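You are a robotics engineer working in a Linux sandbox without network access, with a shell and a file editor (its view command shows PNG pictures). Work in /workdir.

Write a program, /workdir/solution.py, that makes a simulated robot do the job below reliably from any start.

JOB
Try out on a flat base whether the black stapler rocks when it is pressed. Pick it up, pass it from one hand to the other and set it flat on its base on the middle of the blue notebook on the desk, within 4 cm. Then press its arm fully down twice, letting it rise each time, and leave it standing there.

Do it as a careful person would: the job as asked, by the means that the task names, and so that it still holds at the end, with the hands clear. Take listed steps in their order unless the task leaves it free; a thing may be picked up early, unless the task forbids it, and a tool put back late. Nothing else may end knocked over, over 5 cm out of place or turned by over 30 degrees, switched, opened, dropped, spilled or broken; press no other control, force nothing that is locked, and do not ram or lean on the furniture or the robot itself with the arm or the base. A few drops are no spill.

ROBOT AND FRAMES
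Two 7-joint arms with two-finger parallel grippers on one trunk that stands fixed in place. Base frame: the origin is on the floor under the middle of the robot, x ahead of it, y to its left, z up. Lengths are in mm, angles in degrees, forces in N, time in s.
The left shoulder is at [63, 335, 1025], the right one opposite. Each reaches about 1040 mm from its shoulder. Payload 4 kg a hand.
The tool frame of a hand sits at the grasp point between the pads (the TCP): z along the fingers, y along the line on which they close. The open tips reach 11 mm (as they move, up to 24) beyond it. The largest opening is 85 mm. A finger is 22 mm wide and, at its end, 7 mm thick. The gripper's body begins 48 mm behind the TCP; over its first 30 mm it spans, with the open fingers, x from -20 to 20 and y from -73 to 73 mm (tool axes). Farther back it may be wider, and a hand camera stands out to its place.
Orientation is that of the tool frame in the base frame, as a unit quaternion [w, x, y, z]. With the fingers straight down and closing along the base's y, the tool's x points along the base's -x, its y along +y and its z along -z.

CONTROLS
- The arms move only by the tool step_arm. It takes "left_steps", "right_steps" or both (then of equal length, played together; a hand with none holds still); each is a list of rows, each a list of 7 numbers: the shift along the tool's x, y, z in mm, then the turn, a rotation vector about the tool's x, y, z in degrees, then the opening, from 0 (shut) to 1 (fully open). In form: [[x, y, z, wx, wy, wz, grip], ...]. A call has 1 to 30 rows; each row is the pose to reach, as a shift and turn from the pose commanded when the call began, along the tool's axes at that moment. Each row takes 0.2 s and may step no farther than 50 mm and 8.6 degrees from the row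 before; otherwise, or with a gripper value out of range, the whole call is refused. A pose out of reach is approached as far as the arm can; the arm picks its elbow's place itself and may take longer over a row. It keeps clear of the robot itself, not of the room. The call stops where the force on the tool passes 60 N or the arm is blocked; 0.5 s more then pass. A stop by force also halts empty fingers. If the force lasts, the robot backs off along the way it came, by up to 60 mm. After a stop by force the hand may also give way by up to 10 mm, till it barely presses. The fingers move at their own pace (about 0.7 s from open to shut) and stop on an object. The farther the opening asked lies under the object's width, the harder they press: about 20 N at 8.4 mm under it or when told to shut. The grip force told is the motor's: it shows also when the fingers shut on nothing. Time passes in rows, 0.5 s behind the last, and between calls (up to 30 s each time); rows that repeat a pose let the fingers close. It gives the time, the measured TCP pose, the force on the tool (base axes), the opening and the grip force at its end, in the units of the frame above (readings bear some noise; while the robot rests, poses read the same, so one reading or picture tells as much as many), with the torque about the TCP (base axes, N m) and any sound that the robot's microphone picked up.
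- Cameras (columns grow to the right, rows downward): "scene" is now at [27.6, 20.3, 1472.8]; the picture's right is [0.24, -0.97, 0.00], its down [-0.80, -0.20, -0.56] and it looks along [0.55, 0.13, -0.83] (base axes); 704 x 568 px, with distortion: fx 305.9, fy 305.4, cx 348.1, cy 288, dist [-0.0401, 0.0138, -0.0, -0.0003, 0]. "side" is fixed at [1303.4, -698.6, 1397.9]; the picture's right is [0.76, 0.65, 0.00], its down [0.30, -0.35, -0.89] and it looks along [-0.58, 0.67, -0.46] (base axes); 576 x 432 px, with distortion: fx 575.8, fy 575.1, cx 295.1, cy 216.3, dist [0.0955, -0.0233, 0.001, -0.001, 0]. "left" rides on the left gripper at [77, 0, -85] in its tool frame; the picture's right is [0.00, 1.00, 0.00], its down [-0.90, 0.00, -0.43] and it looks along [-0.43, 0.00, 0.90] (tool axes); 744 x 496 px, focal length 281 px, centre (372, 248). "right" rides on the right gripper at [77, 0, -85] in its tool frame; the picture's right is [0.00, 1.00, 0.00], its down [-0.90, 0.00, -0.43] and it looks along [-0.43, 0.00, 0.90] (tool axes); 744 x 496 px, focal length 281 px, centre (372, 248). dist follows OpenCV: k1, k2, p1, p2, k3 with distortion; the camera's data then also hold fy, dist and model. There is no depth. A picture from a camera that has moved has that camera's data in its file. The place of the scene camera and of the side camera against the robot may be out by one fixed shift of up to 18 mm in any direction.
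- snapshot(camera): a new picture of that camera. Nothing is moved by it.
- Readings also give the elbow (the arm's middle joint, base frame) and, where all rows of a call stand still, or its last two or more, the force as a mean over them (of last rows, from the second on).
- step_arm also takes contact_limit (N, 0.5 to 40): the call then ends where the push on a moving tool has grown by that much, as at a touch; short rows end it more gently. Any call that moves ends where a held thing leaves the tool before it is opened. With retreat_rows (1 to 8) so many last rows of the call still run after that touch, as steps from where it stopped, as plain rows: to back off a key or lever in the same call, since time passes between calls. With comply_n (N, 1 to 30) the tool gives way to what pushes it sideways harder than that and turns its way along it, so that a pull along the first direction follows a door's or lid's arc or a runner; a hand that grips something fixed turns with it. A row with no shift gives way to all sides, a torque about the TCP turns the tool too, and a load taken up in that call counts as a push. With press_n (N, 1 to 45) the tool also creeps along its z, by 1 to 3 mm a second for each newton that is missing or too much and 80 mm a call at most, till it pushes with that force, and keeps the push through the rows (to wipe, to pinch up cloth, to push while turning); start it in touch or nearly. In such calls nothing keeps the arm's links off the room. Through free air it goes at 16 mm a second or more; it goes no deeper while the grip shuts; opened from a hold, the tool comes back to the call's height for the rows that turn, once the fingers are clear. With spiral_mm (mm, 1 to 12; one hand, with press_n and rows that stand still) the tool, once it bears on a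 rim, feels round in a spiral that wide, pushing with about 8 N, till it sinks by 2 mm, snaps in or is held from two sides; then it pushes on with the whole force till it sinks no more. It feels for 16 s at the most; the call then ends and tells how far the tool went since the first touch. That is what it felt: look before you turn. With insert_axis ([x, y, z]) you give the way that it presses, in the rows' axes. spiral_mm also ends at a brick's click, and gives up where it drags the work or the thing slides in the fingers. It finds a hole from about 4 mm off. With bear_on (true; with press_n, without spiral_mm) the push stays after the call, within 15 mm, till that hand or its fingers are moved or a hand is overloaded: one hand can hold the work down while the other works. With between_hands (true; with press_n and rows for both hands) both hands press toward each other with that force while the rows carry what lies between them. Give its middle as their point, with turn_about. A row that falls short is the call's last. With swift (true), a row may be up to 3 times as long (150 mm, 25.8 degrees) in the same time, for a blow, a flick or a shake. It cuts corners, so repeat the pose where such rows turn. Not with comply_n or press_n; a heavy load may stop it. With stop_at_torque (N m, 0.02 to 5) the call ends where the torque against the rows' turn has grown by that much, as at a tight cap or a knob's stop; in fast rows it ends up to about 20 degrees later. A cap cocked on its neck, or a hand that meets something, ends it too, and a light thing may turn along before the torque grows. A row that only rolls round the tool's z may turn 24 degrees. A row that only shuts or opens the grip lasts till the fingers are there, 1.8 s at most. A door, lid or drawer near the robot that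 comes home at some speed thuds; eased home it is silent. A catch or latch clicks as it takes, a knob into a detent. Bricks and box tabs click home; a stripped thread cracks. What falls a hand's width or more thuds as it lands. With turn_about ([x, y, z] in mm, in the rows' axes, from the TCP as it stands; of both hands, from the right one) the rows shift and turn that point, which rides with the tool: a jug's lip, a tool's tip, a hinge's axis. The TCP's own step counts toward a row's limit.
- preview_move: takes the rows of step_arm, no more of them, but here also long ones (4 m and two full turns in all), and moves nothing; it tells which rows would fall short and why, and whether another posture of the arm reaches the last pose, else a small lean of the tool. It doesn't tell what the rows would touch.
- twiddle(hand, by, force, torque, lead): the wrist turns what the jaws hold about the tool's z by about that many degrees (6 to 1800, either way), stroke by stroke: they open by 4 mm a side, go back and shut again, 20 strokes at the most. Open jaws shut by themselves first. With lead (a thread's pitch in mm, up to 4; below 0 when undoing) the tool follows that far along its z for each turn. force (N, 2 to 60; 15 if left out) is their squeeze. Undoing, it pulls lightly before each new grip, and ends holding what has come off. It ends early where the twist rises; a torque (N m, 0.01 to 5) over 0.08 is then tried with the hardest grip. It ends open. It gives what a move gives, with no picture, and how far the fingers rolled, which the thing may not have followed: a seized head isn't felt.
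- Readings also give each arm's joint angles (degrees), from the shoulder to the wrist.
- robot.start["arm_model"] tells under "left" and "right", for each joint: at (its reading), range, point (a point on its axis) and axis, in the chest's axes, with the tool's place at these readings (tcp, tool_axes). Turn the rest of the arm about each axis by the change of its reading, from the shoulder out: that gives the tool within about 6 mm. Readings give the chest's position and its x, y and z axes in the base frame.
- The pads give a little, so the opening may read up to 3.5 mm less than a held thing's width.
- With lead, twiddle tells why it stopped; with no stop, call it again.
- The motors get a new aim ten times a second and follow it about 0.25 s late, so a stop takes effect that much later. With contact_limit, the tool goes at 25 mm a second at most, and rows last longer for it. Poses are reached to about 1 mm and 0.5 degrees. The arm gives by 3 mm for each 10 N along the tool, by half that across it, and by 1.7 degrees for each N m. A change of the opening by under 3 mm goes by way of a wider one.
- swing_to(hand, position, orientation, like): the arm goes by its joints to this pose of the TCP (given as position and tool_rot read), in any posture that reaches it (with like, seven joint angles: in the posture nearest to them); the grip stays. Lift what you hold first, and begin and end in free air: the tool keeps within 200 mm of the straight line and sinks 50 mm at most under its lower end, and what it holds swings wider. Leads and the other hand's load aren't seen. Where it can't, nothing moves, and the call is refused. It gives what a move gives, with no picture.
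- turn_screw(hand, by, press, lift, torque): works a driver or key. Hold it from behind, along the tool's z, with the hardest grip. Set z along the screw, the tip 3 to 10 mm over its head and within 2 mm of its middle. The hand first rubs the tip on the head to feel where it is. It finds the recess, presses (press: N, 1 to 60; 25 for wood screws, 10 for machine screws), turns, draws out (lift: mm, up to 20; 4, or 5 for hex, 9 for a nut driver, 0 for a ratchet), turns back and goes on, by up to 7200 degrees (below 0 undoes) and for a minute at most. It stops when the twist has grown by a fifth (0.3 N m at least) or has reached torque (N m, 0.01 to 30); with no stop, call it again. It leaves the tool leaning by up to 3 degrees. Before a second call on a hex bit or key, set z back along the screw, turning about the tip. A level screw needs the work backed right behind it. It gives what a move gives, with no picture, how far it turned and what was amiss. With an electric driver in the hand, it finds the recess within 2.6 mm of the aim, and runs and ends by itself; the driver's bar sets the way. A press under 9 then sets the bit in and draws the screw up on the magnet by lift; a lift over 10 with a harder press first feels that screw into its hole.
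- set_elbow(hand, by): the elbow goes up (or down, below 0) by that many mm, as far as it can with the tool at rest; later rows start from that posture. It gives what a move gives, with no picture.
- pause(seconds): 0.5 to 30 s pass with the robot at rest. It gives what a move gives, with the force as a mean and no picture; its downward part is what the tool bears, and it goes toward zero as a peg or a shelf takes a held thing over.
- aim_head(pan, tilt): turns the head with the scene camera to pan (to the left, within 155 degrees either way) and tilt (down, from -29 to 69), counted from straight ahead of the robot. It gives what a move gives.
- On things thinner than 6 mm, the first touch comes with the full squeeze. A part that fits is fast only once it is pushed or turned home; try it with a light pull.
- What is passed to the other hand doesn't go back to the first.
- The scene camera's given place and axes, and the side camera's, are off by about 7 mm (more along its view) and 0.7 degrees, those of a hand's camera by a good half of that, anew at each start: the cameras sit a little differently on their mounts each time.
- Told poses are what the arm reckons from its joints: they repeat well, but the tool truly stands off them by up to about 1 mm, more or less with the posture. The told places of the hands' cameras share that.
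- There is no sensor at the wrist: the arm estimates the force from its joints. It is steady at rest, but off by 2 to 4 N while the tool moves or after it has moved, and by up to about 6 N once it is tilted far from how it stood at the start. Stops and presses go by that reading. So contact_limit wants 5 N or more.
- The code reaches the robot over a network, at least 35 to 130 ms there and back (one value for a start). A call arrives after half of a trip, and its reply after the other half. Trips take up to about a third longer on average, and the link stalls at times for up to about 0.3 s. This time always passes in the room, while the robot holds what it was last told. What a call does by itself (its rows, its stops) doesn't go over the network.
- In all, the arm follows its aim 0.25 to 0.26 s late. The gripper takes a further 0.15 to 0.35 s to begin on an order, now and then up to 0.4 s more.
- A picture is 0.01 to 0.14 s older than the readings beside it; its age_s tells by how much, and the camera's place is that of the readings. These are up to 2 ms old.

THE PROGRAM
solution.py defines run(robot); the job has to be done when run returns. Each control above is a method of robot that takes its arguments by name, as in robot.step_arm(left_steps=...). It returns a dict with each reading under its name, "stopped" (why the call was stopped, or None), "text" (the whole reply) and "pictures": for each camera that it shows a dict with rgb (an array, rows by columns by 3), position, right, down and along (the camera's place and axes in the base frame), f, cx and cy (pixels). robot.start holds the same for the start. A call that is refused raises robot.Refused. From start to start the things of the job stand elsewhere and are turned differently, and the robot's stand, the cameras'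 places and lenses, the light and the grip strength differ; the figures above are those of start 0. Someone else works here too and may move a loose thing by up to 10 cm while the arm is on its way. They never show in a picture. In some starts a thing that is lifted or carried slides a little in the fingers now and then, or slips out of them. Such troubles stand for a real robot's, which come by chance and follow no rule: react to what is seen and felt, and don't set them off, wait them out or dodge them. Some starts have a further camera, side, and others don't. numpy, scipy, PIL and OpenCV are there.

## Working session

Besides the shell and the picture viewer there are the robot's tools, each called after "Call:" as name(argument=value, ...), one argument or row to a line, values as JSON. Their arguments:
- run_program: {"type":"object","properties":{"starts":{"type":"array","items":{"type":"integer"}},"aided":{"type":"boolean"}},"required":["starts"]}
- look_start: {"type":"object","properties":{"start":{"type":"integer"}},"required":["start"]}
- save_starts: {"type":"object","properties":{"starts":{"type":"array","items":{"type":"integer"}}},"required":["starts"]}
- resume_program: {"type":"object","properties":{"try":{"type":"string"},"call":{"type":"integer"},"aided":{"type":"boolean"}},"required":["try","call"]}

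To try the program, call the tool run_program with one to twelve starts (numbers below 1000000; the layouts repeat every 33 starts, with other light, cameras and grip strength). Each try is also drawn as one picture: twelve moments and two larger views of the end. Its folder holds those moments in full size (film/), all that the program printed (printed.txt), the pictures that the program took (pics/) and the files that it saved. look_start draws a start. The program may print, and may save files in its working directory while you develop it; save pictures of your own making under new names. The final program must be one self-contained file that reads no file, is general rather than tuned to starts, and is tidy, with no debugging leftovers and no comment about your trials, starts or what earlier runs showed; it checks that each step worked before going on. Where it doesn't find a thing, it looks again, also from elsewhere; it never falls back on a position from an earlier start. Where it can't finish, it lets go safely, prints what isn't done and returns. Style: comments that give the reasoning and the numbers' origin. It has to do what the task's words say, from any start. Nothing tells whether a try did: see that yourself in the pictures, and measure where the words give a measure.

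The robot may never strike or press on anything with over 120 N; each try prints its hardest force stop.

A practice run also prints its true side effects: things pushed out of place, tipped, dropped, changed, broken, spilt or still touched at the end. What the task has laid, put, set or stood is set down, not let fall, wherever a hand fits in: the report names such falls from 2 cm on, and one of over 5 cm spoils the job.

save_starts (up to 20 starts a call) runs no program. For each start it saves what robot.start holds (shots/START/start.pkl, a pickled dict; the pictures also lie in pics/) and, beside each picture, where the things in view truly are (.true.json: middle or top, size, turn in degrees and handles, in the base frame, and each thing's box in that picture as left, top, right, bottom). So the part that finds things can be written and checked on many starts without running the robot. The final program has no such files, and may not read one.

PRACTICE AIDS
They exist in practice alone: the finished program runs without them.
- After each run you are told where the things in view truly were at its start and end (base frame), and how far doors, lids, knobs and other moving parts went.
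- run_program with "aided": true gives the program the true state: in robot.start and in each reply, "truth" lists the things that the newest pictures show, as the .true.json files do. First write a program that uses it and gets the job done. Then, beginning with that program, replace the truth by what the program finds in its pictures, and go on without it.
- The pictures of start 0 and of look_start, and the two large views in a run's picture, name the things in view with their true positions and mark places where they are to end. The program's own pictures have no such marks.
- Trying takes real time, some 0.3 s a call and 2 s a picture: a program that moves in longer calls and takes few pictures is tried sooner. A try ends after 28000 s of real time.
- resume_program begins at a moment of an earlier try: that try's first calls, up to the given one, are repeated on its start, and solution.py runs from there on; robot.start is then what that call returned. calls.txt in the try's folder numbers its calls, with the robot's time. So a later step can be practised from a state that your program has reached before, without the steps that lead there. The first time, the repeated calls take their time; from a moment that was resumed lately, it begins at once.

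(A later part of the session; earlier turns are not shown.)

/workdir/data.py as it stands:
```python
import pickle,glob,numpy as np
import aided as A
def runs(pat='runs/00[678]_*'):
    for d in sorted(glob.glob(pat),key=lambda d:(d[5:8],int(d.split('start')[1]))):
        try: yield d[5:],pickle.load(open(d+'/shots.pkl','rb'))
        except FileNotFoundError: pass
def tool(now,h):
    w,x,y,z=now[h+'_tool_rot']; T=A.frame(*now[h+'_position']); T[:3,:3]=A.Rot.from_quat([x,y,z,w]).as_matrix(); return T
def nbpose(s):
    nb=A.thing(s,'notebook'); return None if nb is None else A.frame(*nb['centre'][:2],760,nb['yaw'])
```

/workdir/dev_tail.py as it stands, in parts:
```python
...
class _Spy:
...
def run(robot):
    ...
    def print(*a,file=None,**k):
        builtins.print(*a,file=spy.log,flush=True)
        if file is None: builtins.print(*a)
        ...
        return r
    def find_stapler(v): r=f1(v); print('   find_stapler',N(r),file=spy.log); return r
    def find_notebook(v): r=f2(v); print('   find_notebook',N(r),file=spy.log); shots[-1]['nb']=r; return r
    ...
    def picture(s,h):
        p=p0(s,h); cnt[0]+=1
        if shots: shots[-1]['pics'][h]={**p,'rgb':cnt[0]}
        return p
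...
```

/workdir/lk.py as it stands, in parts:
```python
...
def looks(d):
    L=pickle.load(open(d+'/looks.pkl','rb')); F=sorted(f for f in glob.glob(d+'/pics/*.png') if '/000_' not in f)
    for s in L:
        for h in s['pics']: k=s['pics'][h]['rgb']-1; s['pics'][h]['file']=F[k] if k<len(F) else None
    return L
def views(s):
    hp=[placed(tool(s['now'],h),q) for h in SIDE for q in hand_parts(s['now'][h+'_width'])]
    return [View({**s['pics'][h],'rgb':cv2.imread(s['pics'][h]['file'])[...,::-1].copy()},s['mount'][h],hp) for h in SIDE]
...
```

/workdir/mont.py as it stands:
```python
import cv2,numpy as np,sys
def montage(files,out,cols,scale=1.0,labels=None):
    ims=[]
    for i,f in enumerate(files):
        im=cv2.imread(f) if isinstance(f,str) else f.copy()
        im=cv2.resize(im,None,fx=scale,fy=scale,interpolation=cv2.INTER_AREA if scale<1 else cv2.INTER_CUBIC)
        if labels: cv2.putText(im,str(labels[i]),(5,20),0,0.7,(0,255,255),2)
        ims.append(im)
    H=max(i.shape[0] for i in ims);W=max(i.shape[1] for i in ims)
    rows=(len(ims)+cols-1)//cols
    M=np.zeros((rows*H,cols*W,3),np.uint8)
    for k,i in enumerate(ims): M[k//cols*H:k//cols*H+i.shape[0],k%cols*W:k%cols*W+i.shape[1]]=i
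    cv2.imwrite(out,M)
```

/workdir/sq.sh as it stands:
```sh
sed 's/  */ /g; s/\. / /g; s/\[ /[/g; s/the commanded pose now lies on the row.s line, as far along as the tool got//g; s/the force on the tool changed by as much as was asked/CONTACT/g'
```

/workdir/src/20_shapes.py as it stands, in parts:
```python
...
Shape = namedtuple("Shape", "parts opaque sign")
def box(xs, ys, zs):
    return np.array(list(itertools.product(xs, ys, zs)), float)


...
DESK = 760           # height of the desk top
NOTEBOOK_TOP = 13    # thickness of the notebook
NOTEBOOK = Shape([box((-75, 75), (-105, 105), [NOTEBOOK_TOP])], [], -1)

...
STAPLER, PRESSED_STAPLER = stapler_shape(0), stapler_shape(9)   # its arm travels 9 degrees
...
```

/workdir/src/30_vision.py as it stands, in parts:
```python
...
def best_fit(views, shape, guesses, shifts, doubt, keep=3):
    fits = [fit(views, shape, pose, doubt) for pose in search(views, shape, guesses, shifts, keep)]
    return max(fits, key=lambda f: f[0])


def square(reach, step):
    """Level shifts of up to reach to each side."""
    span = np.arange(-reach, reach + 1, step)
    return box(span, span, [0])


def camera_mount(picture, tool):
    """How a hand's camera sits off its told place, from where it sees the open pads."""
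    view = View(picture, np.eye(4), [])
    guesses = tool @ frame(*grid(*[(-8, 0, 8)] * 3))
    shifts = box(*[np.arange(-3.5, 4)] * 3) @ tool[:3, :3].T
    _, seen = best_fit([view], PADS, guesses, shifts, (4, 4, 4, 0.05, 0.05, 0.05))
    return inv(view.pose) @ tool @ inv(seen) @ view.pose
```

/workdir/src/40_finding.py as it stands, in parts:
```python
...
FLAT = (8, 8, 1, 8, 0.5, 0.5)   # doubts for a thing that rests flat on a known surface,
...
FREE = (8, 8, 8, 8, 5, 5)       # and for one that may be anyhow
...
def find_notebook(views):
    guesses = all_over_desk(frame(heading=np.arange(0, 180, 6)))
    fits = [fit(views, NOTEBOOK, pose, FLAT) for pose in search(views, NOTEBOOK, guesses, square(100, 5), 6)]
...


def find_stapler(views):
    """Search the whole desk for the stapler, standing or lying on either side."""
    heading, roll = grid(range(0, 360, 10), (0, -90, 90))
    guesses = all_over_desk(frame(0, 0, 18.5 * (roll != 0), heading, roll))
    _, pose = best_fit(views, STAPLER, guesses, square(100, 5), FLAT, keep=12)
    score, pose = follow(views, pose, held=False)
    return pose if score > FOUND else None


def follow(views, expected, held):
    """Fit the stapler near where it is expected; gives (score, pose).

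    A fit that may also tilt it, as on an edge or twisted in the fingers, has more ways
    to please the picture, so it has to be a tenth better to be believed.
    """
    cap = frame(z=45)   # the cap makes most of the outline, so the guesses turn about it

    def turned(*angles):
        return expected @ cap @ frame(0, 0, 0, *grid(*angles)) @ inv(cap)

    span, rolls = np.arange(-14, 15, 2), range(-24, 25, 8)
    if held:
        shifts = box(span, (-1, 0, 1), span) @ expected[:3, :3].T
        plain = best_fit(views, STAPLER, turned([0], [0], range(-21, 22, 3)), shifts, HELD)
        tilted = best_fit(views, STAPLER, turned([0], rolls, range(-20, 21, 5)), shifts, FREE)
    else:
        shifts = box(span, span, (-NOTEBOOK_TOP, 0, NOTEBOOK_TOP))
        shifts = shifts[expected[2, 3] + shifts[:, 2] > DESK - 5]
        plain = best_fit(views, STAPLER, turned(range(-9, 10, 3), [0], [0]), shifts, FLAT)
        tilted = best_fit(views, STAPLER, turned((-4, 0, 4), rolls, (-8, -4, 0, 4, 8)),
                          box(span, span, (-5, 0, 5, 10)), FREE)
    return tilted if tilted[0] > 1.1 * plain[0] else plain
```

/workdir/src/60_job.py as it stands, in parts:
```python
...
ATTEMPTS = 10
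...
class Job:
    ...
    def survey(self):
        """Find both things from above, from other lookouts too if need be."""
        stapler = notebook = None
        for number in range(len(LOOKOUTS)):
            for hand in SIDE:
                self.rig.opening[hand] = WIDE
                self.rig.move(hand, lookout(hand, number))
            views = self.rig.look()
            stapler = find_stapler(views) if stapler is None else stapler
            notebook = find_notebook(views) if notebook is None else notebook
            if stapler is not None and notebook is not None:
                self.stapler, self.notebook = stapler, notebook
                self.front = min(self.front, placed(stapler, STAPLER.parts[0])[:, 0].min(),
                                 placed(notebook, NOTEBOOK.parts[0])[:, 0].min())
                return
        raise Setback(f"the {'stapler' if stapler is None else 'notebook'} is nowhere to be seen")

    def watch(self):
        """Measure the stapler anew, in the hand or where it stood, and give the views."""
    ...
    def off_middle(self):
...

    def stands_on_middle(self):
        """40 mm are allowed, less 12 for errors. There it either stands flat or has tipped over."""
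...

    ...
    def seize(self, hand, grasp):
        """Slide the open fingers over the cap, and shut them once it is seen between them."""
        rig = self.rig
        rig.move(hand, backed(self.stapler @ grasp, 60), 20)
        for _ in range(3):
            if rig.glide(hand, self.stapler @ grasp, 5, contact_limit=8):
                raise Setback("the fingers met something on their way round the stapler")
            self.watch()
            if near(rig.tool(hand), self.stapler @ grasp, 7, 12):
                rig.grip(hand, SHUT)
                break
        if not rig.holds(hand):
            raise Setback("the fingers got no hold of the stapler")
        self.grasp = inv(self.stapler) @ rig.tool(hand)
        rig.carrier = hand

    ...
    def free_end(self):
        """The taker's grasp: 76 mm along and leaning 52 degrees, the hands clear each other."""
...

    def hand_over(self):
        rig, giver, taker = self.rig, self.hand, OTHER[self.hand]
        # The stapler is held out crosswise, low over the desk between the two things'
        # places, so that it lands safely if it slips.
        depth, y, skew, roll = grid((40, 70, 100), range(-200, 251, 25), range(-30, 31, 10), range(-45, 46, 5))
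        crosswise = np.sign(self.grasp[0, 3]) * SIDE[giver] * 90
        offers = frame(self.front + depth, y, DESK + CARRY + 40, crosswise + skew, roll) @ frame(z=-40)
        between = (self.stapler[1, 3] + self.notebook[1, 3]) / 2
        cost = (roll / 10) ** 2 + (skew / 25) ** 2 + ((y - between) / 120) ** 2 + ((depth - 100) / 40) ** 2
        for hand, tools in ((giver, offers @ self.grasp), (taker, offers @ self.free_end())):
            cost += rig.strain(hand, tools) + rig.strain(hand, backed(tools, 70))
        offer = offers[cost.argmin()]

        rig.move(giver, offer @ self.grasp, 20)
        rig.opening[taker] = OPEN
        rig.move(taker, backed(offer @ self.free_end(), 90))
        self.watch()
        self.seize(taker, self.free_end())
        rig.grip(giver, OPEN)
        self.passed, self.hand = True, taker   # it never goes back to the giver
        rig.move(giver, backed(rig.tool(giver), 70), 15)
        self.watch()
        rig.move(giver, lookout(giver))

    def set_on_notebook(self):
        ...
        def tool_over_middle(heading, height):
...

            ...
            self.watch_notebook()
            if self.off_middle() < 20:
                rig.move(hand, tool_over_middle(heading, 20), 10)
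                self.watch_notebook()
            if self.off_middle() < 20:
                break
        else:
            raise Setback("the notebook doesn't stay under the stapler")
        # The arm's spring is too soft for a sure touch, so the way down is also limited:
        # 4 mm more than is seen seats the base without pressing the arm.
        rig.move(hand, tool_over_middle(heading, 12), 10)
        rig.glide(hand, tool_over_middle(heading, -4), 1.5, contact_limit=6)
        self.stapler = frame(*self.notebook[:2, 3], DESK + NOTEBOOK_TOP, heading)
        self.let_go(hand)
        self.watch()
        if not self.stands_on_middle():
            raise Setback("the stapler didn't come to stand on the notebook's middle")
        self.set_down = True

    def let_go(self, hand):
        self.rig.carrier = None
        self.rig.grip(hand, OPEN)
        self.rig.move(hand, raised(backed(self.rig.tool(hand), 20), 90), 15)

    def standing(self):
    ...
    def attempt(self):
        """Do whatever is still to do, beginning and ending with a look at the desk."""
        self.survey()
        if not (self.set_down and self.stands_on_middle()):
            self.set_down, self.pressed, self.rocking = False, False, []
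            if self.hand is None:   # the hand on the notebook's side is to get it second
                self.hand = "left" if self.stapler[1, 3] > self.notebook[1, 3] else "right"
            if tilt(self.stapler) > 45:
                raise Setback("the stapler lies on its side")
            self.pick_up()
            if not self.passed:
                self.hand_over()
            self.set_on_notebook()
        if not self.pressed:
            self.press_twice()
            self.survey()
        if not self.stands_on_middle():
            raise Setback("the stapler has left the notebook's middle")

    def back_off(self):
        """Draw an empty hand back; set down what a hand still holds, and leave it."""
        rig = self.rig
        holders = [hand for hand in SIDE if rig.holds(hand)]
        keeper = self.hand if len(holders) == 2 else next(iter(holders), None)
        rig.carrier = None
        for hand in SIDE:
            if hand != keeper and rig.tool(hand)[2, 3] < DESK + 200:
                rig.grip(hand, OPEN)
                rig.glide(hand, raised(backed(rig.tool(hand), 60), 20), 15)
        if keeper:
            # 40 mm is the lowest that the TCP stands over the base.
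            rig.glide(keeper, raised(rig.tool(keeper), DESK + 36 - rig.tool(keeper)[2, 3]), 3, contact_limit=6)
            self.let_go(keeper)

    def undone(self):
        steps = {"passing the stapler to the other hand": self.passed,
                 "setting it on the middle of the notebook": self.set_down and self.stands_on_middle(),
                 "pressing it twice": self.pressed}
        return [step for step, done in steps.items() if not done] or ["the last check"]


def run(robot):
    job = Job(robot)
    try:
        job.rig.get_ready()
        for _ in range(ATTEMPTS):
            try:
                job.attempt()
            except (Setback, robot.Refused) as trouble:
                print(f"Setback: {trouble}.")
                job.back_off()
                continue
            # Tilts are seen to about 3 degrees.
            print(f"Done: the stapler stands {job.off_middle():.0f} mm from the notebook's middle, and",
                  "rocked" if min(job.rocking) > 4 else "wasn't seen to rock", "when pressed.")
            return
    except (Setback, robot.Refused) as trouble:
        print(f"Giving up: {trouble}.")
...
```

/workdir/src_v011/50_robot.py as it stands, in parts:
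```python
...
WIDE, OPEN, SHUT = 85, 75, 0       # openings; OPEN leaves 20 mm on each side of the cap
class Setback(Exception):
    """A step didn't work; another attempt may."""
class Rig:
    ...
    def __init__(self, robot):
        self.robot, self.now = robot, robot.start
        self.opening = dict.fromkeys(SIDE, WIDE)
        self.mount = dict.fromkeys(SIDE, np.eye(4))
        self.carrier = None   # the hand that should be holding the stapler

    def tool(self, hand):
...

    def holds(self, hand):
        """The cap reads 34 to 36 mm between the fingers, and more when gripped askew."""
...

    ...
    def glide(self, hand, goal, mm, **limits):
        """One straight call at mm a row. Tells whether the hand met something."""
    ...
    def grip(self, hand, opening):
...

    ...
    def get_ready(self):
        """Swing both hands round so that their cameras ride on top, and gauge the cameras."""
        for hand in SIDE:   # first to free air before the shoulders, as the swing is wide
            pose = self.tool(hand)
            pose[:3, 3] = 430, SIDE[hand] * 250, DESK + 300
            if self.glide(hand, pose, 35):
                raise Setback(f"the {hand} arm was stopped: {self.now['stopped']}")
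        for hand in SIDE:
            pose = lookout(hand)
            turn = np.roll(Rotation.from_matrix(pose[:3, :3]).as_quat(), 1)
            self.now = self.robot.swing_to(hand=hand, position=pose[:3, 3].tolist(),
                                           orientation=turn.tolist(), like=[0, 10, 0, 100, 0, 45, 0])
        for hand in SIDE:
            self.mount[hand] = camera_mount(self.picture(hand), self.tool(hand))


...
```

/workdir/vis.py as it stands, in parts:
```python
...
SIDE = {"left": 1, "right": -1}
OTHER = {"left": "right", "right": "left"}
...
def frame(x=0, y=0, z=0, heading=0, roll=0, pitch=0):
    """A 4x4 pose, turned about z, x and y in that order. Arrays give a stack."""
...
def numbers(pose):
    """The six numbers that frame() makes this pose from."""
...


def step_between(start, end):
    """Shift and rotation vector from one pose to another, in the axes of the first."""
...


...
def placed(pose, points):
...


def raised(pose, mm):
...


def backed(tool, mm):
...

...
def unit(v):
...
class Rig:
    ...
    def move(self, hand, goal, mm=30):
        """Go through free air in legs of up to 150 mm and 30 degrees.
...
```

```bash
cd /workdir && for s in 125 128 134 145 146; do echo $s; tail -5 runs/012_start$s/log.txt | head -3| sh sq.sh; done; for d in runs/012_*; do echo ${d: -3} $(grep " fit " $d/log.txt | sed 's/ *fit //; s/ tilt /\//; s/down /d/; s/up /| u/' | tr '\n' ' '); done; grep -n -B8 -A8 "Setback" runs/012_start146/log.txt | sh sq.sh | cut -c1-150
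```

```text
125
 follow 0.59 [745.2, -265.8, 762.5, 39.8, 0.1, 0.4] d [0.2, 2.0, 1.2, 0.0, 0.0, 0.2]
 find_stapler [745.2, -265.8, 762.5, 39.8, 0.1, 0.4]
 find_notebook [737.0, -261.1, 759.5, 23.7, 0.3, 0.3]
128
 follow 0.63 [831.5, -164.6, 762.0, 50.6, -0.0, 0.1] d [-0.0, 0.6, 1.0, -0.1, -0.0, 0.1]
 find_stapler [831.5, -164.6, 762.0, 50.6, -0.0, 0.1]
 find_notebook [816.6, -160.0, 760.2, 82.5, -0.7, 0.1]
134
 follow 0.58 [808.8, -352.4, 761.6, 30.9, 0.1, -0.0] d [-0.1, 0.8, 0.8, 0.0, 0.0, -0.0]
 find_stapler [808.8, -352.4, 761.6, 30.9, 0.1, -0.0]
 find_notebook [798.2, -342.7, 759.5, 53.2, -0.2, -0.1]
145
 follow 0.60 [739.8, -210.5, 762.3, 45.6, 0.1, 0.3] d [-0.2, 0.4, 1.0, -0.1, 0.0, 0.1]
 find_stapler [739.8, -210.5, 762.3, 45.6, 0.1, 0.3]
 find_notebook [732.4, -204.7, 759.7, 56.6, 0.5, -0.0]
146
 follow 0.65 [734.7, -103.2, 761.5, -119.8, 0.0, 0.1] d [-1.0, -0.9, 0.7, 0.2, 0.0, 0.0]
 find_stapler [734.7, -103.2, 761.5, -119.8, 0.0, 0.1]
 find_notebook [723.8, -104.3, 759.7, 86.9, -0.3, -0.0]
124 | u0.53/0.1 d0.39/0.7 d0.54/0.5 | u0.52/0.1 d0.38/0.4 d0.52/0.4 | u0.52/0.3 d0.36/1.3
125 | u0.59/0.2 d0.46/4.0 d0.55/0.7 | u0.57/0.6 d0.44/0.6 d0.55/0.4 | u0.58/0.3 d0.44/0.7
126 | u0.51/0.4 d0.35/1.6 d0.44/0.3 | u0.49/0.4 d0.32/0.9 d0.44/0.1 | u0.49/0.3 d0.33/1.0
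127 | u0.60/0.7 d0.36/0.2 d0.51/0.3 | u0.58/1.1 d0.36/0.9 d0.51/1.1 | u0.61/0.5 d0.36/0.4
128 | u0.66/1.6 d0.55/3.5 d0.62/0.5 | u0.63/0.5 d0.47/0.5 d0.62/0.2 | u0.63/0.5 d0.48/0.4
130 | u0.46/3.7 d0.37/2.3 d0.44/1.2 | u0.39/0.8 d0.31/1.5 d0.45/1.1 | u0.43/0.9 d0.33/1.5
134 | u0.48/0.6 d0.43/3.1 d0.46/0.9 | u0.47/0.5 d0.41/3.1 d0.46/0.8 | u0.49/0.7 d0.38/2.7
138 | u0.64/3.0 d0.48/3.6 d0.60/0.9 | u0.59/0.7 d0.45/0.8 d0.59/0.8 | u0.61/0.8 d0.45/0.8
145 | u0.64/2.2 d0.52/2.7 d0.58/0.6 | u0.62/0.5 d0.50/0.7 d0.57/0.5 | u0.60/1.8 d0.49/0.8
146 | u0.61/1.5 d0.49/1.6 d0.55/1.1 | u0.58/1.1 d0.46/1.5 d0.54/1.3 | u0.58/1.1 d0.46/1.5
154 | u0.59/1.2 d0.50/4.1 d0.54/1.5 | u0.56/1.4 d0.48/5.4 d0.57/1.1 | u0.56/1.3 d0.48/5.6
156 | u0.59/0.8 d0.39/0.5 d0.55/0.2 | u0.59/1.0 d0.40/0.5 d0.57/0.1 | u0.58/1.3 d0.39/0.3
10- find_notebook [723.3, -104.2, 759.6, 86.8, -0.2, 0.0]
11-== pick_up
12-30 step_ l 532 194 1030 -5 0 -39 | F 1 0 1 w 75.2 | j 13 6 -11 117 32 23 -45 | e 102 326 1443 
13-31 step_ l 594 130 960 3 0 -39 | F 1 -1 0 w 75.2 | j 37 23 8 109 52 22 -79 | e 196 234 1411 
14-33 step_ l 655 64 892 9 0 -40 | F 0 -2 0 w 75.2 | j 44 40 11 94 52 26 -89 | e 261 145 1345 
15- follow 0.58 [726.6, 77.3, 758.9, 10.1, -0.3, 0.1] d [-2.0, 1.6, -0.1, 0.6, -0.2, 0.1]
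16-35 step_ l 653 65 852 10 0 -40 | F 1 -2 2 w 75.2 | j 48 45 17 96 55 20 -97 | e 264 113 1322 
17-38 step_ l 680 69 821 10 0 -40 | F 2 0 3 w 75.6 | j 45 50 17 92 54 19 -96 | e 292 106 1295 stopped in row 12 (left hand): CONTACT;  
18:Setback: the fingers met something on their way round the stapler.
19-== back_off
20-38 step_ l 680 69 820 10 0 -40 | F 1 -1 4 w 75.6 | j 45 50 18 92 55 18 -96 | e 291 106 1296 
21-40 step_ l 642 63 885 10 0 -40 | F 1 -2 0 w 75.2 | j 47 40 14 96 52 25 -92 | e 251 136 1345 
22-== survey
23-42 step_ l 583 128 957 3 0 -40 | F 1 -2 0 w 85.1 | j 42 23 12 111 54 21 -82 | e 186 226 1413 
24-43 step_ l 528 194 1028 -5 0 -38 | F 1 -2 2 w 85.1 | j 16 6 -8 118 33 23 -46 | e 100 324 1444 
25-45 step_ l 470 260 1100 -12 0 -38 | F 2 -2 0 w 85.1 | j 16 -10 7 118 -2 34 4 | e -11 356 1439 
26-46 step_ r 470 -260 1100 12 0 -38 | F 2 2 -2 w 85.1 | j 2 -10 -5 118 -8 35 11 | e -13 -337 1439 
--
37- follow 0.57 [712.8, 129.1, 759.6, 37.8, -0.3, 0.1] d [0.2, -0.3, 0.7, -0.1, -0.1, -0.1]
38-70 step_ l 684 106 805 38 0 -39 | F 1 -2 0 w 35.3 | j 41 56 10 77 45 44 -106 | e 327 103 1257 
39-72 step_ l 684 107 871 38 0 -40 | F 2 -2 -2 w 35.3 | j 41 50 9 76 43 50 -101 | e 309 122 1293 
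40- follow 0.58 [711.4, 128.6, 823.0, 38.0, -0.6, 2.0] d [-1.7, -0.1, -2.1, 0.2, -0.2, 2.3]
41-== hand_over
42-74 step_ l 689 93 870 12 0 -40 | F 2 0 -1 w 35.3 | j 37 44 7 91 57 27 -93 | e 297 158 1327 
43-76 step_ l 696 79 871 -13 0 -41 | F 2 -2 -1 w 35.3 | j 29 41 6 98 70 3 -81 | e 306 202 1342 
44-77 step_ l 703 66 871 -39 0 -41 | F 0 -3 1 w 0.0 | j -10 53 -46 92 73 16 -37 | e 386 398 1282 
45:Setback: the stapler slipped out of the fingers.
46-== back_off
47-79 step_ l 702 64 870 -39 0 -41 | F -1 -3 1 w 75.2 | j -10 53 -46 92 73 16 -37 | e 386 396 1283 
48-81 step_ l 671 90 936 -39 0 -41 | F 0 -4 1 w 75.2 | j -19 47 -56 97 64 22 -29 | e 343 437 1318 
49-== survey
50-82 step_ l 605 146 991 -30 0 -40 | F 0 -2 0 w 85.1 | j -30 32 -61 108 59 23 -36 | e 246 446 1384 
51-86 set_e l 605 146 991 -30 0 -40 | F 2 -4 0 w 85.1 | j -4 21 -22 109 -13 14 28 | e 205 347 1419 
52-87 step_ l 537 203 1046 -21 0 -39 | F 0 -3 2 w 85.1 | j -5 5 -16 116 -13 22 20 | e 92 338 1444 
53-88 step_ l 470 259 1100 -12 0 -38 | F 2 -4 2 w 85.1 | j -8 -10 -12 118 -12 35 14 | e -15 325 1439 
```

```bash
cd /workdir && python - <<'E'
from lk import *
for r in sorted(glob.glob('runs/01[12]_*')):
    L=pickle.load(open(r+'/looks.pkl','rb'))
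    s=[s for s in L if s['tag']=='hand_over']
    print(r[-3:],int(r[-3:])%33,numbers(s[0]['found'][1]).round(),numbers(s[-1]['found'][1]).round()[2:])
E
```

```text
100 1 [676. 175. 824.  90.  -0.   1.] [824.  90.  -0.   1.]
101 2 [741. -23. 825.  90.  -5.   2.] [824.  90.  -5.   2.]
102 3 [689. -25. 827. -90.   0.   1.] [827. -90.  -0.   1.]
103 4 [757. -51. 824. -90.   5.  -1.] [824. -90.   5.   1.]
104 5 [701.  26. 826.  90.  -0.  -1.] [825.  90.  -0.  -1.]
105 6 [759.   4. 826.  90.  -7.   1.] [826.  91.  -7.  -0.]
106 7 [667. -25. 826.  90.  -0.   2.] [826.  91.  -0.   2.]
107 8 [562.  49. 828.  90.   0.   0.] [827.  90.   1.   1.]
124 25 [670. -50. 824. -90.  -1.   1.] [823. -90.  -1.   2.]
125 26 [725. -24. 824.  90.   0.  -0.] [824.  90.   1.   1.]
126 27 [680. -25. 826. -90.  -1.  -0.] [825. -90.  -0.   1.]
127 28 [803.  25. 827. -90.  14.  -0.] [827. -90.  14.   1.]
128 29 [750. -25. 824.  90.  -5.   1.] [824.  90.  -5.   1.]
130 31 [754. -49. 825.  90.  -5.   0.] [823.  91.  -5.  -2.]
134 2 [743.   0. 826.  89.  -4.  -2.] [825.  89.  -4.  -2.]
138 6 [752.  -1. 826.  90.  -5.  -0.] [826.  90.  -5.  -1.]
145 13 [706. -27. 826.  90.  -3.  -0.] [825.  90.  -5.  -1.]
146 14 [718. -24. 825. -90.   4.   2.] [825. -90.   3.   2.]
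154 22 [737. 150. 827.  90.  -5.  -1.] [825.  90.  -4.  -4.]
156 24 [751. 127. 823. -90.   5.   4.] [823. -90.   5.   4.]
```

```bash
cd /workdir && python - <<'E'
p='src/40_finding.py'; s=open(p).read()
s=s.replace('''def find_stapler(views):
''','''def find_stapler(views, notebook):
''')
s=s.replace('''    score, pose = follow(views, pose, held=False)
    return pose if''','''    if notebook is not None and all(np.abs(step_between(notebook, pose)[:2]) < COVER):
        _, pose = best_fit(views, STAPLER, [raised(pose, NOTEBOOK_TOP)], square(30, 2), FLAT)
    score, pose = follow(views, pose, held=False)
    return pose if''')
s=s.replace('''        shifts = box(span, span, (-NOTEBOOK_TOP, 0, NOTEBOOK_TOP))
        shifts = shifts[expected[2, 3] + shifts[:, 2] > DESK - 5]
        plain = best_fit(views, STAPLER, turned(range(-9, 10, 3), [0], [0]), shifts, FLAT)
''','''        plain = best_fit(views, STAPLER, turned(range(-9, 10, 3), [0], [0]), square(14, 2), FLAT)
''')
s=s.replace("(-5, 0, 5, 10)), FREE)","range(-10, 11, 5)), FREE)")
open(p,'w').write(s)
p='src/20_shapes.py'; s=open(p).read()
s=s.replace('''NOTEBOOK = Shape([box((-75, 75), (-105, 105), [NOTEBOOK_TOP])], [], -1)''','''COVER = (75, 105)    # half its width and length
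NOTEBOOK = Shape([box(*np.outer(COVER, (-1, 1)), [NOTEBOOK_TOP])], [], -1)''')
open(p,'w').write(s)
p='src/60_job.py'; s=open(p).read()
s=s.replace('''            stapler = find_stapler(views) if stapler is None else stapler
            notebook = find_notebook(views) if notebook is None else notebook
''','''            notebook = find_notebook(views) if notebook is None else notebook
            stapler = find_stapler(views, notebook) if stapler is None else stapler
''')
s=s.replace('''        rig.move(hand, backed(self.stapler @ grasp, 60), 20)
        for _ in range(3):''','''        rig.move(hand, backed(self.stapler @ grasp, 60), 20)
        self.watch()
        for _ in range(3):''')
s=s.replace('''        rig.move(taker, backed(offer @ self.free_end(), 90))
        self.watch()
''','''        rig.move(taker, backed(offer @ self.free_end(), 90))
        self.watch()
''')
open(p,'w').write(s)
p='dev_tail.py'; s=open(p).read()
s=s.replace("def find_stapler(v): r=f1(v)","def find_stapler(v,n): r=f1(v,n)")
open(p,'w').write(s)
E
./build.sh dev_tail.py; cat > t2.py <<'E'
from lk import *
import time
for r in sorted(glob.glob('runs/012_*')):
    L=looks(r); s=L[-1]; V=views(s); t=time.time(); nb=find_notebook(V); st=find_stapler(V,nb)
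    print(r[-3:],numbers(st),numbers(nb)[:2],round(norm((st-nb)[:2,3])),round(time.time()-t,1))
E
python t2.py; for s in 103 107; do grep -B5 -A1 "Setback" runs/011_start$s/log.txt | sh sq.sh | cut -c1-120; done;  grep -B5 -A1 "Setback" runs/012_start{138,156,145}/log.txt -h | sh sq.sh | cut -c1-120
```

```text
124 [ 703.  -269.7  774.3 -140.4   -0.1    0.1] [ 698.6 -270.6] 4 8.7
125 [ 740.3 -259.7  773.4   39.6   -0.     0.5] [ 737.  -261.1] 4 8.7
126 [ 709.8 -249.6  773.7 -135.1    0.     0.2] [ 708.4 -248.9] 2 8.5
127 [ 860.  -116.6  774.6 -120.     0.1   -0.4] [ 856.9 -119.1] 4 8.6
128 [ 823.9 -160.6  773.    50.4   -0.2    0.4] [ 816.6 -160. ] 7 8.9
130 [ 820.8 -243.6  773.    34.7    0.    -0. ] [ 824.4 -242.4] 4 9.3
134 [ 802.9 -343.6  772.2   30.6    0.1    0.2] [ 798.2 -342.7] 5 8.9
138 [ 769.7 -175.   774.    49.8   -0.     0.2] [ 767.1 -176. ] 3 8.6
145 [ 735.  -203.8  773.4   45.4   -0.     0.4] [ 732.4 -204.7] 3 8.9
146 [ 729.8 -101.1  772.1 -119.8    0.3   -0. ] [ 723.8 -104.3] 7 9.3
154 [747.7  64.6 773.7  60.4  -0.    0.1] [745.2  61.9] 4 8.8
156 [ 849.3   57.2  773.6 -120.5   -0.1    0. ] [847.2  53.6] 4 9.3
36 step_ l 739 15 892 18 0 -39 | F -2 0 0 w 75.2 | j 38 54 1 63 44 48 -82 | e 331 126 1274 
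 follow 0.58 [809.8, 38.2, 760.3, 19.0, 0.1, 0.1] d [-0.8, -1.1, 0.4, 0.2, 0.1, 0.0]
37 step_ l 739 14 853 19 0 -40 | F -1 -2 2 w 75.2 | j 39 57 4 64 45 44 -86 | e 336 110 1254 
40 step_ l 777 27 807 19 0 -40 | F -2 0 5 w 75.2 | j 36 64 4 59 45 42 -84 | e 367 110 1211 
 follow 0.07 [803.7, 18.5, 757.4, 20.6, -16.2, -4.6] d [-12.1, -16.6, -2.9, 1.6, -16.3, -4.7]
Setback: the stapler is no longer where it was.
== back_off
34 step_ l 594 182 896 7 0 12 | F 0 1 0 w 75.3 | j 10 49 -7 60 1 82 -22 | e 374 281 1301 
 follow 0.54 [545.9, 176.0, 760.6, 6.7, -0.1, 0.1] d [0.3, 0.6, 0.3, -0.2, -0.1, -0.0]
36 step_ l 594 181 857 7 0 12 | F -1 2 1 w 75.3 | j 10 52 -7 62 1 78 -22 | e 386 279 1286 
39 step_ l 582 180 799 7 0 12 | F 0 1 0 w 75.3 | j 10 54 -7 69 1 68 -22 | e 397 276 1271 
 follow 0.08 [540.9, 193.3, 773.7, 1.7, -0.1, 0.1] d [-3.0, 17.8, 13.1, -5.0, -0.0, -0.0]
Setback: the stapler is no longer where it was.
== back_off
40 step_ l 800 250 897 92 -10 12 | F 0 1 0 w 75.2 | j 0 62 -4 32 -8 75 -91 | e 433 335 1220 
 follow 0.50 [811.8, 201.6, 761.0, 92.4, 0.2, -0.0] d [-0.2, -1.5, 0.2, 0.6, 0.0, -0.1]
42 step_ l 800 250 856 92 -10 12 | F 1 -2 0 w 75.2 | j 0 64 -4 37 -8 69 -91 | e 437 333 1212 
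45 step_ l 810 237 798 92 -10 12 | F 2 0 0 w 75.2 | j 1 69 -4 36 -8 65 -91 | e 453 326 1176 
 follow 0.05 [806.4, 192.6, 761.0, 97.1, 0.2, -0.1] d [-8.8, 5.8, -0.0, 4.8, -0.0, -0.0]
Setback: the stapler is no longer where it was.
== back_off
--
48 step_ l 752 415 806 -12 10 -30 | F -1 0 1 w 36.5 | j -7 49 2 87 -12 12 34 | e 376 374 1299 
50 step_ l 752 416 870 -12 10 -30 | F -1 -1 -3 w 36.5 | j -6 44 3 85 -12 21 32 | e 348 367 1329 
 follow 0.54 [787.1, 407.4, 824.7, -11.5, -1.2, 0.2] d [0.4, -0.1, 0.4, -0.0, -0.4, -0.1]
== hand_over
53 step_ l 765 339 871 -41 12 -30 | F -2 1 0 w 0.0 | j -17 47 -17 80 -6 25 57 | e 354 424 1311 stopped in row 5 (left ha
Setback: the stapler slipped out of the fingers.
== back_off
--
 follow 0.54 [746.3, 334.8, 760.5, -30.3, -0.2, 0.2] d [0.0, -1.6, 0.7, 0.2, -0.3, -0.0]
77 step_ l 685 360 859 -30 10 -30 | F -1 0 1 w 75.2 | j -19 40 -16 98 -5 14 47 | e 312 423 1349 
79 set_e l 685 361 859 -30 10 -30 | F -1 1 1 w 75.2 | j -10 38 -2 99 -38 17 76 | e 317 380 1354 
82 step_ l 716 353 806 -30 10 -30 | F -1 0 0 w 75.2 | j -10 47 -4 94 -38 12 76 | e 360 388 1314 
 follow 0.07 [722.1, 306.2, 761.5, -36.4, -24.3, 1.5] d [-6.4, -36.9, 0.9, -6.1, -24.1, 1.4]
Setback: the stapler is no longer where it was.
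== back_off
--
40 step_ l 711 -4 843 40 0 -40 | F 1 0 0 w 75.3 | j 42 67 -1 43 44 71 -99 | e 350 73 1189 
43 step_ l 740 20 798 40 0 -41 | F 1 0 1 w 75.3 | j 39 71 -2 42 46 66 -100 | e 372 82 1159 
 follow 0.49 [769.8, 45.3, 761.0, -139.9, -0.1, 0.2] d [-2.6, 0.3, 0.5, -0.1, 0.0, -0.0]
45 step_ l 740 20 798 40 0 -40 | F 1 -1 1 w 34.7 | j 39 71 -2 42 46 66 -100 | e 372 82 1160 
47 step_ l 740 20 862 40 0 -40 | F 1 0 0 w 0.0 | j 39 67 -2 41 45 71 -95 | e 363 90 1191 
Setback: the stapler slipped out of the fingers.
== back_off
```

```bash
cd /workdir && python - <<'E'
import pickle,glob,numpy as np
np.set_printoptions(suppress=True,linewidth=200,precision=0)
R=[]
for f in glob.glob('shots/*/start.pkl'):
    s=pickle.load(open(f,'rb')); R.append(np.r_[int(f.split('/')[1]),s['left_position'],s['right_position'],s['chest position'],s['left_elbow'][1],s['right_elbow'][1]])
R=np.array(R); print(len(R)); print(R.min(0)); print(R.max(0)); print(R[np.argsort(-R[:,5])[:4]]); print(R[np.argsort(R[:,2])[:4]])
E
for d in runs/01[12]_*; do head -2 $d/log.txt | grep -i "stop" ; done; grep -h "REFUSED\|fell short" runs/01[12]_*/log.txt | head
```

```text
35
[   0.  287.  100.  998.  374. -339. 1003.   -0.   -0. 1025.  195. -508.]
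[  53.  542.  704. 1107.  534.  -15. 1102.    0.    0. 1025.  519. -218.]
[[   0.  482.  394.  999.  376.  -15. 1027.    0.   -0. 1025.  237. -236.]
 [  12.  490.  449. 1026.  376.  -17. 1098.    0.    0. 1025.  277. -241.]
 [  22.  464.  412. 1041.  376.  -19. 1064.    0.   -0. 1025.  310. -244.]
 [   1.  412.  355. 1107.  375.  -32. 1020.    0.    0. 1025.  519. -249.]]
[[  31.  449.  100. 1062.  478. -260. 1059.    0.   -0. 1025.  300. -470.]
 [  32.  534.  101. 1021.  533. -339. 1016.    0.    0. 1025.  301. -218.]
 [   9.  448.  104. 1031.  468. -278. 1014.    0.    0. 1025.  313. -508.]
 [  25.  447.  106. 1077.  480. -256. 1008.    0.    0. 1025.  303. -463.]]
```

```bash
cd /workdir && python - <<'E'
p='src/60_job.py'; s=open(p).read()
a=s.index("    def back_off(self):")
s=s[:a]+'''    def back_off(self):
        """Draw an empty hand back; set down what a hand still holds, and leave it."""
        rig = self.rig
        rig.carrier = None
        if self.hand and rig.holds(OTHER[self.hand]) and not rig.holds(self.hand):
            self.passed, self.hand = True, OTHER[self.hand]
        loaded = self.hand and rig.holds(self.hand)
        for hand in SIDE:
            if rig.tool(hand)[2, 3] < DESK + 200 and not (loaded and hand == self.hand):
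                rig.grip(hand, OPEN)
                rig.glide(hand, raised(backed(rig.tool(hand), 60), 20), 15)
        if loaded:
            base = placed(rig.tool(self.hand) @ inv(self.grasp), STAPLER.parts[0])
            floor = DESK + NOTEBOOK_TOP * over_notebook(self.notebook, base)
            self.set_down_from(raised(rig.tool(self.hand), (floor - base[:, 2]).max()))

    def undone(self):
        steps = {"passing the stapler to the other hand": self.passed,
                 "setting it on the middle of the notebook": self.set_down and self.stands_on_middle(),
                 "pressing it twice": self.pressed}
        return [step for step, done in steps.items() if not done] or ["the last check"]


def run(robot):
    job = Job(robot)
    for _ in range(ATTEMPTS):
        try:
            job.attempt()
        except (Setback, robot.Refused) as trouble:
            print(f"Setback: {trouble}.")
            job.back_off()
            continue
        # Tilts are seen to about 2 degrees.
        print(f"Done: the stapler stands {job.off_middle():.0f} mm from the notebook's middle, and",
              "rocked" if max(job.rocking) > 4 else "wasn't seen to rock", "when pressed.")
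        return
    print("Not done:", ", ".join(job.undone()) + ".")
'''
s=s.replace('''        # The arm's spring is too soft for a sure touch, so the way down is also limited:
        # 4 mm more than is seen seats the base without pressing the arm.
        rig.move(hand, tool_over_middle(heading, 12), 10)
        rig.glide(hand, tool_over_middle(heading, -4), 1.5, contact_limit=6)
        self.stapler = frame(*self.notebook[:2, 3], DESK + NOTEBOOK_TOP, heading)
        self.let_go(hand)
''','''        rig.move(hand, tool_over_middle(heading, 12), 10)
        self.put_down(tool_over_middle(heading, 0))
        self.stapler = frame(*self.notebook[:2, 3], DESK + NOTEBOOK_TOP, heading)
''')
s=s.replace('''    def let_go(self, hand):
        self.rig.carrier = None
        self.rig.grip(hand, OPEN)
        self.rig.move(hand, raised(backed(self.rig.tool(hand), 20), 90), 15)
''','''    def put_down(self, tool):
        """Sink to the tool pose at which the base should touch, let go and leave upward."""
        rig, hand = self.rig, self.hand
        # The arm's spring is too soft for a sure touch, so the way down is also limited:
        # 4 mm more than is seen seats the base without pressing the arm.
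        rig.glide(hand, raised(tool, -4), 1.5, contact_limit=6)
        rig.carrier = None
        rig.grip(hand, OPEN)
        rig.glide(hand, raised(backed(rig.tool(hand), 20), 90), 15)
''')
s=s.replace("self.set_down_from(","self.put_down(")
s=s.replace('''        """Do whatever is still to do, beginning and ending with a look at the desk."""
''','''        """Do whatever is still to do, beginning and ending with a look at the desk."""
        if not self.rig.mount:
            self.rig.get_ready()
''')
open(p,'w').write(s)
p='src/50_robot.py'; s=open(p).read()
s=s.replace("        self.mount = dict.fromkeys(SIDE, np.eye(4))\n","        self.mount = {}       # how each hand's camera sits, once that is gauged\n")
s=s.replace('''        for hand in SIDE:
            self.mount[hand] = camera_mount(self.picture(hand), self.tool(hand))
''','''        self.mount = {hand: camera_mount(self.picture(hand), self.tool(hand)) for hand in SIDE}
''')
s=s.replace('''            pose[:3, 3] = 430, SIDE[hand] * 250, DESK + 300
''','''            pose[:3, 3] = 430, SIDE[hand] * 250, DESK + 300
            self.opening[hand] = WIDE
''')
open(p,'w').write(s)
p='src/40_finding.py'; s=open(p).read()
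s=s.replace('''def find_stapler(views, notebook):''','''def over_notebook(notebook, points):
    return (np.abs(placed(inv(notebook), points)[..., :2]) < COVER).all(-1)


def find_stapler(views, notebook):''')
s=s.replace("all(np.abs(step_between(notebook, pose)[:2]) < COVER)","over_notebook(notebook, pose[:3, 3])")
open(p,'w').write(s)
E
cat > hook_faults.py <<'E'

def _hook(spy):
    todo=['drop_offer','fail_offer','drop_passed','drop_edge','fail_above']
    def drop(j):
        h=j.rig.carrier; j.rig.carrier=None; j.rig.grip(h,60); raise Setback('TEST '+todo.pop(0))
    s0,n0,w0=Job.seize,Job.set_on_notebook,Job.watch_notebook
    def seize(j,h,g):
        if j.rig.carrier and todo[:1]==['drop_offer']: drop(j)
        if j.rig.carrier and todo[:1]==['fail_offer']:
            j.rig.move(h,j.stapler@g,8); raise Setback('TEST '+todo.pop(0))
        return s0(j,h,g)
    def son(j):
        if todo[:1]==['drop_passed']: drop(j)
        if todo[:1]==['drop_edge']:
            d=(j.notebook-j.stapler)[:3,3]*[1,1,0]; k=next(k for k in np.arange(0,1,.01) if over_notebook(j.notebook,j.stapler[:3,3]+k*d))
            j.rig.move(j.hand,frame(*(k*d+unit(d)*np.random.uniform(-25,10)))@j.rig.tool(j.hand),20); drop(j)
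        return n0(j)
    def wn(j):
        if todo[:1]==['fail_above']: raise Setback('TEST '+todo.pop(0))
        return w0(j)
    Job.seize,Job.set_on_notebook,Job.watch_notebook=seize,son,wn
E
./build.sh dev_tail.py hook_faults.py; python -c "
for s in (166,187,189,193,167,173): print(s,s%33,end='; ')"
```

```text
166 1; 187 22; 189 24; 193 28; 167 2; 173 8; 
```

Call:
run_program(
  starts=[166,187,189,193,167,173],
  aided=true,
)

```text
start 166: the program ran to its end; ended at 370 s after 241 calls; force stops 0; side effects: stapler was let fall 5 cm into its place; picture: runs/013_start166/film.png
truly, at the start (base frame, mm): stapler middle [638.0, 358.0, 776.0], turned -41.0 degrees; notebook middle [694.0, -18.0, 766.0], turned 158.0 degrees; stapler arm middle [639.0, 357.0, 801.0], turned to -0.0 degrees (shut 0.0, open 9.0)
truly, at the end (base frame, mm): stapler middle [693.0, -17.0, 789.0], turned 60.0 degrees; notebook middle [694.0, -18.0, 766.0], turned 159.0 degrees; stapler arm middle [694.0, -15.0, 814.0], turned to -0.0 degrees (shut 0.0, open 9.0)
truly, parts that move: stapler arm turns from 0 (shut) to 9 (open) degrees: -0 at the start, -0 to 9 on the way, -0 at the end; rear wheel turns from 0 (shut) to 360 (open) degrees: 0 at the start, 0 to 0 on the way, 0 at the end; front wheel turns from 0 (shut) to 360 (open) degrees: 0 at the start, 0 to 0 on the way, 0 at the end
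Setback: TEST drop_offer.
Setback: TEST fail_offer.
Setback: TEST drop_passed.
Setback: TEST drop_edge.
Setback: TEST fail_above.
Done: the stapler stands 4 mm from the notebook's middle, and wasn't seen to rock when pressed.
elbow 487 low scores [0.41, 0.42, 0.42]

start 187: the program ran to its end; ended at 447 s after 274 calls; force stops 0; side effects: none; picture: runs/013_start187/film.png
truly, at the start (base frame, mm): stapler middle [763.0, 368.0, 776.0], turned 165.0 degrees; notebook middle [739.0, 60.0, 766.0], turned 23.0 degrees; stapler arm middle [762.0, 368.0, 801.0], turned to -0.0 degrees (shut 0.0, open 9.0)
truly, at the end (base frame, mm): stapler middle [743.0, 63.0, 789.0], turned 60.0 degrees; notebook middle [739.0, 60.0, 766.0], turned 23.0 degrees; stapler arm middle [743.0, 64.0, 814.0], turned to -0.0 degrees (shut 0.0, open 9.0)
truly, parts that move: stapler arm turns from 0 (shut) to 9 (open) degrees: -0 at the start, -0 to 9 on the way, -0 at the end; rear wheel turns from 0 (shut) to 360 (open) degrees: 0 at the start, 0 to 0 on the way, 0 at the end; front wheel turns from 0 (shut) to 360 (open) degrees: 0 at the start, 0 to 0 on the way, 0 at the end
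Setback: the fingers met something on their way round the stapler.
Setback: TEST drop_offer.
Setback: the stapler slipped out of the fingers.
Setback: TEST fail_offer.
Setback: TEST drop_passed.
Setback: TEST drop_edge.
Setback: TEST fail_above.
Done: the stapler stands 3 mm from the notebook's middle, and wasn't seen to rock when pressed.
elbow 448 low scores [0.42, 0.42, 0.45]

start 189: the program ran to its end; ended at 400 s after 252 calls; force stops 0; side effects: none; picture: runs/013_start189/film.png
truly, at the start (base frame, mm): stapler middle [787.0, 408.0, 776.0], turned -12.0 degrees; notebook middle [844.0, 50.0, 766.0], turned 88.0 degrees; stapler arm middle [788.0, 408.0, 801.0], turned to -0.0 degrees (shut 0.0, open 9.0)
truly, at the end (base frame, mm): stapler middle [846.0, 53.0, 789.0], turned -120.0 degrees; notebook middle [844.0, 50.0, 766.0], turned 88.0 degrees; stapler arm middle [845.0, 52.0, 814.0], turned to -0.0 degrees (shut 0.0, open 9.0)
truly, parts that move: stapler arm turns from 0 (shut) to 9 (open) degrees: -0 at the start, -0 to 9 on the way, -0 at the end; rear wheel turns from 0 (shut) to 360 (open) degrees: 0 at the start, 0 to 0 on the way, 0 at the end; front wheel turns from 0 (shut) to 360 (open) degrees: 0 at the start, 0 to 0 on the way, 0 at the end
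Setback: TEST drop_offer.
Setback: TEST fail_offer.
Setback: TEST drop_passed.
Setback: TEST drop_edge.
Setback: TEST fail_above.
Done: the stapler stands 5 mm from the notebook's middle, and wasn't seen to rock when pressed.
elbow 426 low scores [0.4, 0.41, 0.42]

start 193: the program ran to its end; ended at 459 s after 243 calls; force stops 0; side effects: stapler on the floor; stapler was dropped, not set down; picture: runs/013_start193/film.png
truly, at the start (base frame, mm): stapler middle [844.0, 193.0, 776.0], turned 10.0 degrees; notebook middle [860.0, -117.0, 766.0], turned 161.0 degrees; stapler arm middle [845.0, 193.0, 801.0], turned to -0.0 degrees (shut 0.0, open 9.0)
truly, at the end (base frame, mm): stapler middle [453.0, -239.0, 19.0], turned 15.0 degrees; notebook middle [860.0, -117.0, 766.0], turned 161.0 degrees; stapler arm middle [448.0, -215.0, 18.0], turned to -0.0 degrees (shut 0.0, open 9.0)
truly, parts that move: stapler arm turns from 0 (shut) to 9 (open) degrees: -0 at the start, -0 to 0.5 on the way, -0 at the end; rear wheel turns from 0 (shut) to 360 (open) degrees: 0 at the start, 0 to 0 on the way, 0 at the end; front wheel turns from 0 (shut) to 360 (open) degrees: 0 at the start, 0 to 0 on the way, 0 at the end
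Setback: the stapler slipped out of the fingers.
Setback: TEST drop_offer.
Setback: the stapler is no longer where it was.
Setback: TEST fail_offer.
Setback: TEST drop_passed.
Setback: TEST drop_edge.
Setback: the stapler is nowhere to be seen.
Setback: the stapler is nowhere to be seen.
Setback: the stapler is nowhere to be seen.
Setback: the stapler is nowhere to be seen.
Not done: setting it on the middle of the notebook, pressing it twice.
elbow 471 low scores [0.19, 0.23, 0.23]

start 167: the program ran to its end; ended at 408 s after 253 calls; force stops 0; side effects: none; picture: runs/013_start167/film.png
truly, at the start (base frame, mm): stapler middle [801.0, 286.0, 776.0], turned -109.0 degrees; notebook middle [797.0, -351.0, 766.0], turned 53.0 degrees; stapler arm middle [801.0, 285.0, 801.0], turned to -0.0 degrees (shut 0.0, open 9.0)
truly, at the end (base frame, mm): stapler middle [800.0, -348.0, 789.0], turned 30.0 degrees; notebook middle [797.0, -351.0, 766.0], turned 53.0 degrees; stapler arm middle [802.0, -347.0, 814.0], turned to -0.0 degrees (shut 0.0, open 9.0)
truly, parts that move: stapler arm turns from 0 (shut) to 9 (open) degrees: -0 at the start, -0 to 9 on the way, -0 at the end; rear wheel turns from 0 (shut) to 360 (open) degrees: 0 at the start, 0 to 0 on the way, 0 at the end; front wheel turns from 0 (shut) to 360 (open) degrees: 0 at the start, 0 to 0 on the way, 0 at the end
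Setback: the stapler is no longer where it was.
Setback: TEST drop_offer.
Setback: TEST fail_offer.
Setback: TEST drop_passed.
Setback: TEST drop_edge.
Setback: TEST fail_above.
Done: the stapler stands 3 mm from the notebook's middle, and wasn't seen to rock when pressed.
elbow 442 low scores [0.16, 0.47, 0.51]

start 173: the program ran to its end; ended at 463 s after 248 calls; force stops 0; side effects: stapler was let fall 4 cm into its place; picture: runs/013_start173/film.png
truly, at the start (base frame, mm): stapler middle [545.0, 176.0, 776.0], turned 7.0 degrees; notebook middle [828.0, -157.0, 766.0], turned -93.0 degrees; stapler arm middle [546.0, 176.0, 801.0], turned to -0.0 degrees (shut 0.0, open 9.0); toy car middle [700.0, 290.0, 773.0], turned -70.0 degrees; rear wheel middle [693.0, 310.0, 766.0], turned to 0.0 degrees (shut 0.0, open 360.0); front wheel middle [707.0, 270.0, 766.0], turned to 0.0 degrees (shut 0.0, open 360.0); eraser middle [685.0, 60.0, 766.0], turned -60.0 degrees; coin middle [700.0, 150.0, 761.0], turned -90.0 degrees; pencil middle [760.0, -10.0, 764.0], turned -8.0 degrees
truly, at the end (base frame, mm): stapler middle [687.0, -123.0, 779.0], turned 86.0 degrees; notebook middle [828.0, -157.0, 766.0], turned -93.0 degrees; stapler arm middle [662.0, -120.0, 778.0], turned to -0.0 degrees (shut 0.0, open 9.0); tumbler middle [730.0, -370.0, 806.0], turned -90.0 degrees; toy car middle [700.0, 290.0, 773.0], turned -70.0 degrees; rear wheel middle [693.0, 310.0, 766.0], turned to 0.0 degrees (shut 0.0, open 360.0); front wheel middle [707.0, 270.0, 766.0], turned to 0.0 degrees (shut 0.0, open 360.0); water bottle middle [830.0, -470.0, 866.0], turned -90.0 degrees
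truly, parts that move: stapler arm turns from 0 (shut) to 9 (open) degrees: -0 at the start, -0 to 0.5 on the way, -0 at the end; rear wheel turns from 0 (shut) to 360 (open) degrees: 0 at the start, 0 to 0 on the way, 0 at the end; front wheel turns from 0 (shut) to 360 (open) degrees: 0 at the start, 0 to 0 on the way, 0 at the end; right hutch drawer slides from 0 (shut) to 150 (open) mm: 0 at the start, 0 to 0 on the way, 0 at the end
Setback: TEST drop_offer.
Setback: TEST fail_offer.
Setback: the stapler slipped out of the fingers.
Setback: TEST drop_passed.
Setback: the stapler slipped out of the fingers.
Setback: TEST drop_edge.
Setback: the stapler is nowhere to be seen.
Setback: the stapler is nowhere to be seen.
Setback: the stapler is nowhere to be seen.
Setback: the stapler is nowhere to be seen.
Not done: setting it on the middle of the notebook, pressing it twice.
elbow 417 low scores [0.3, 0.3, 0.3]
```

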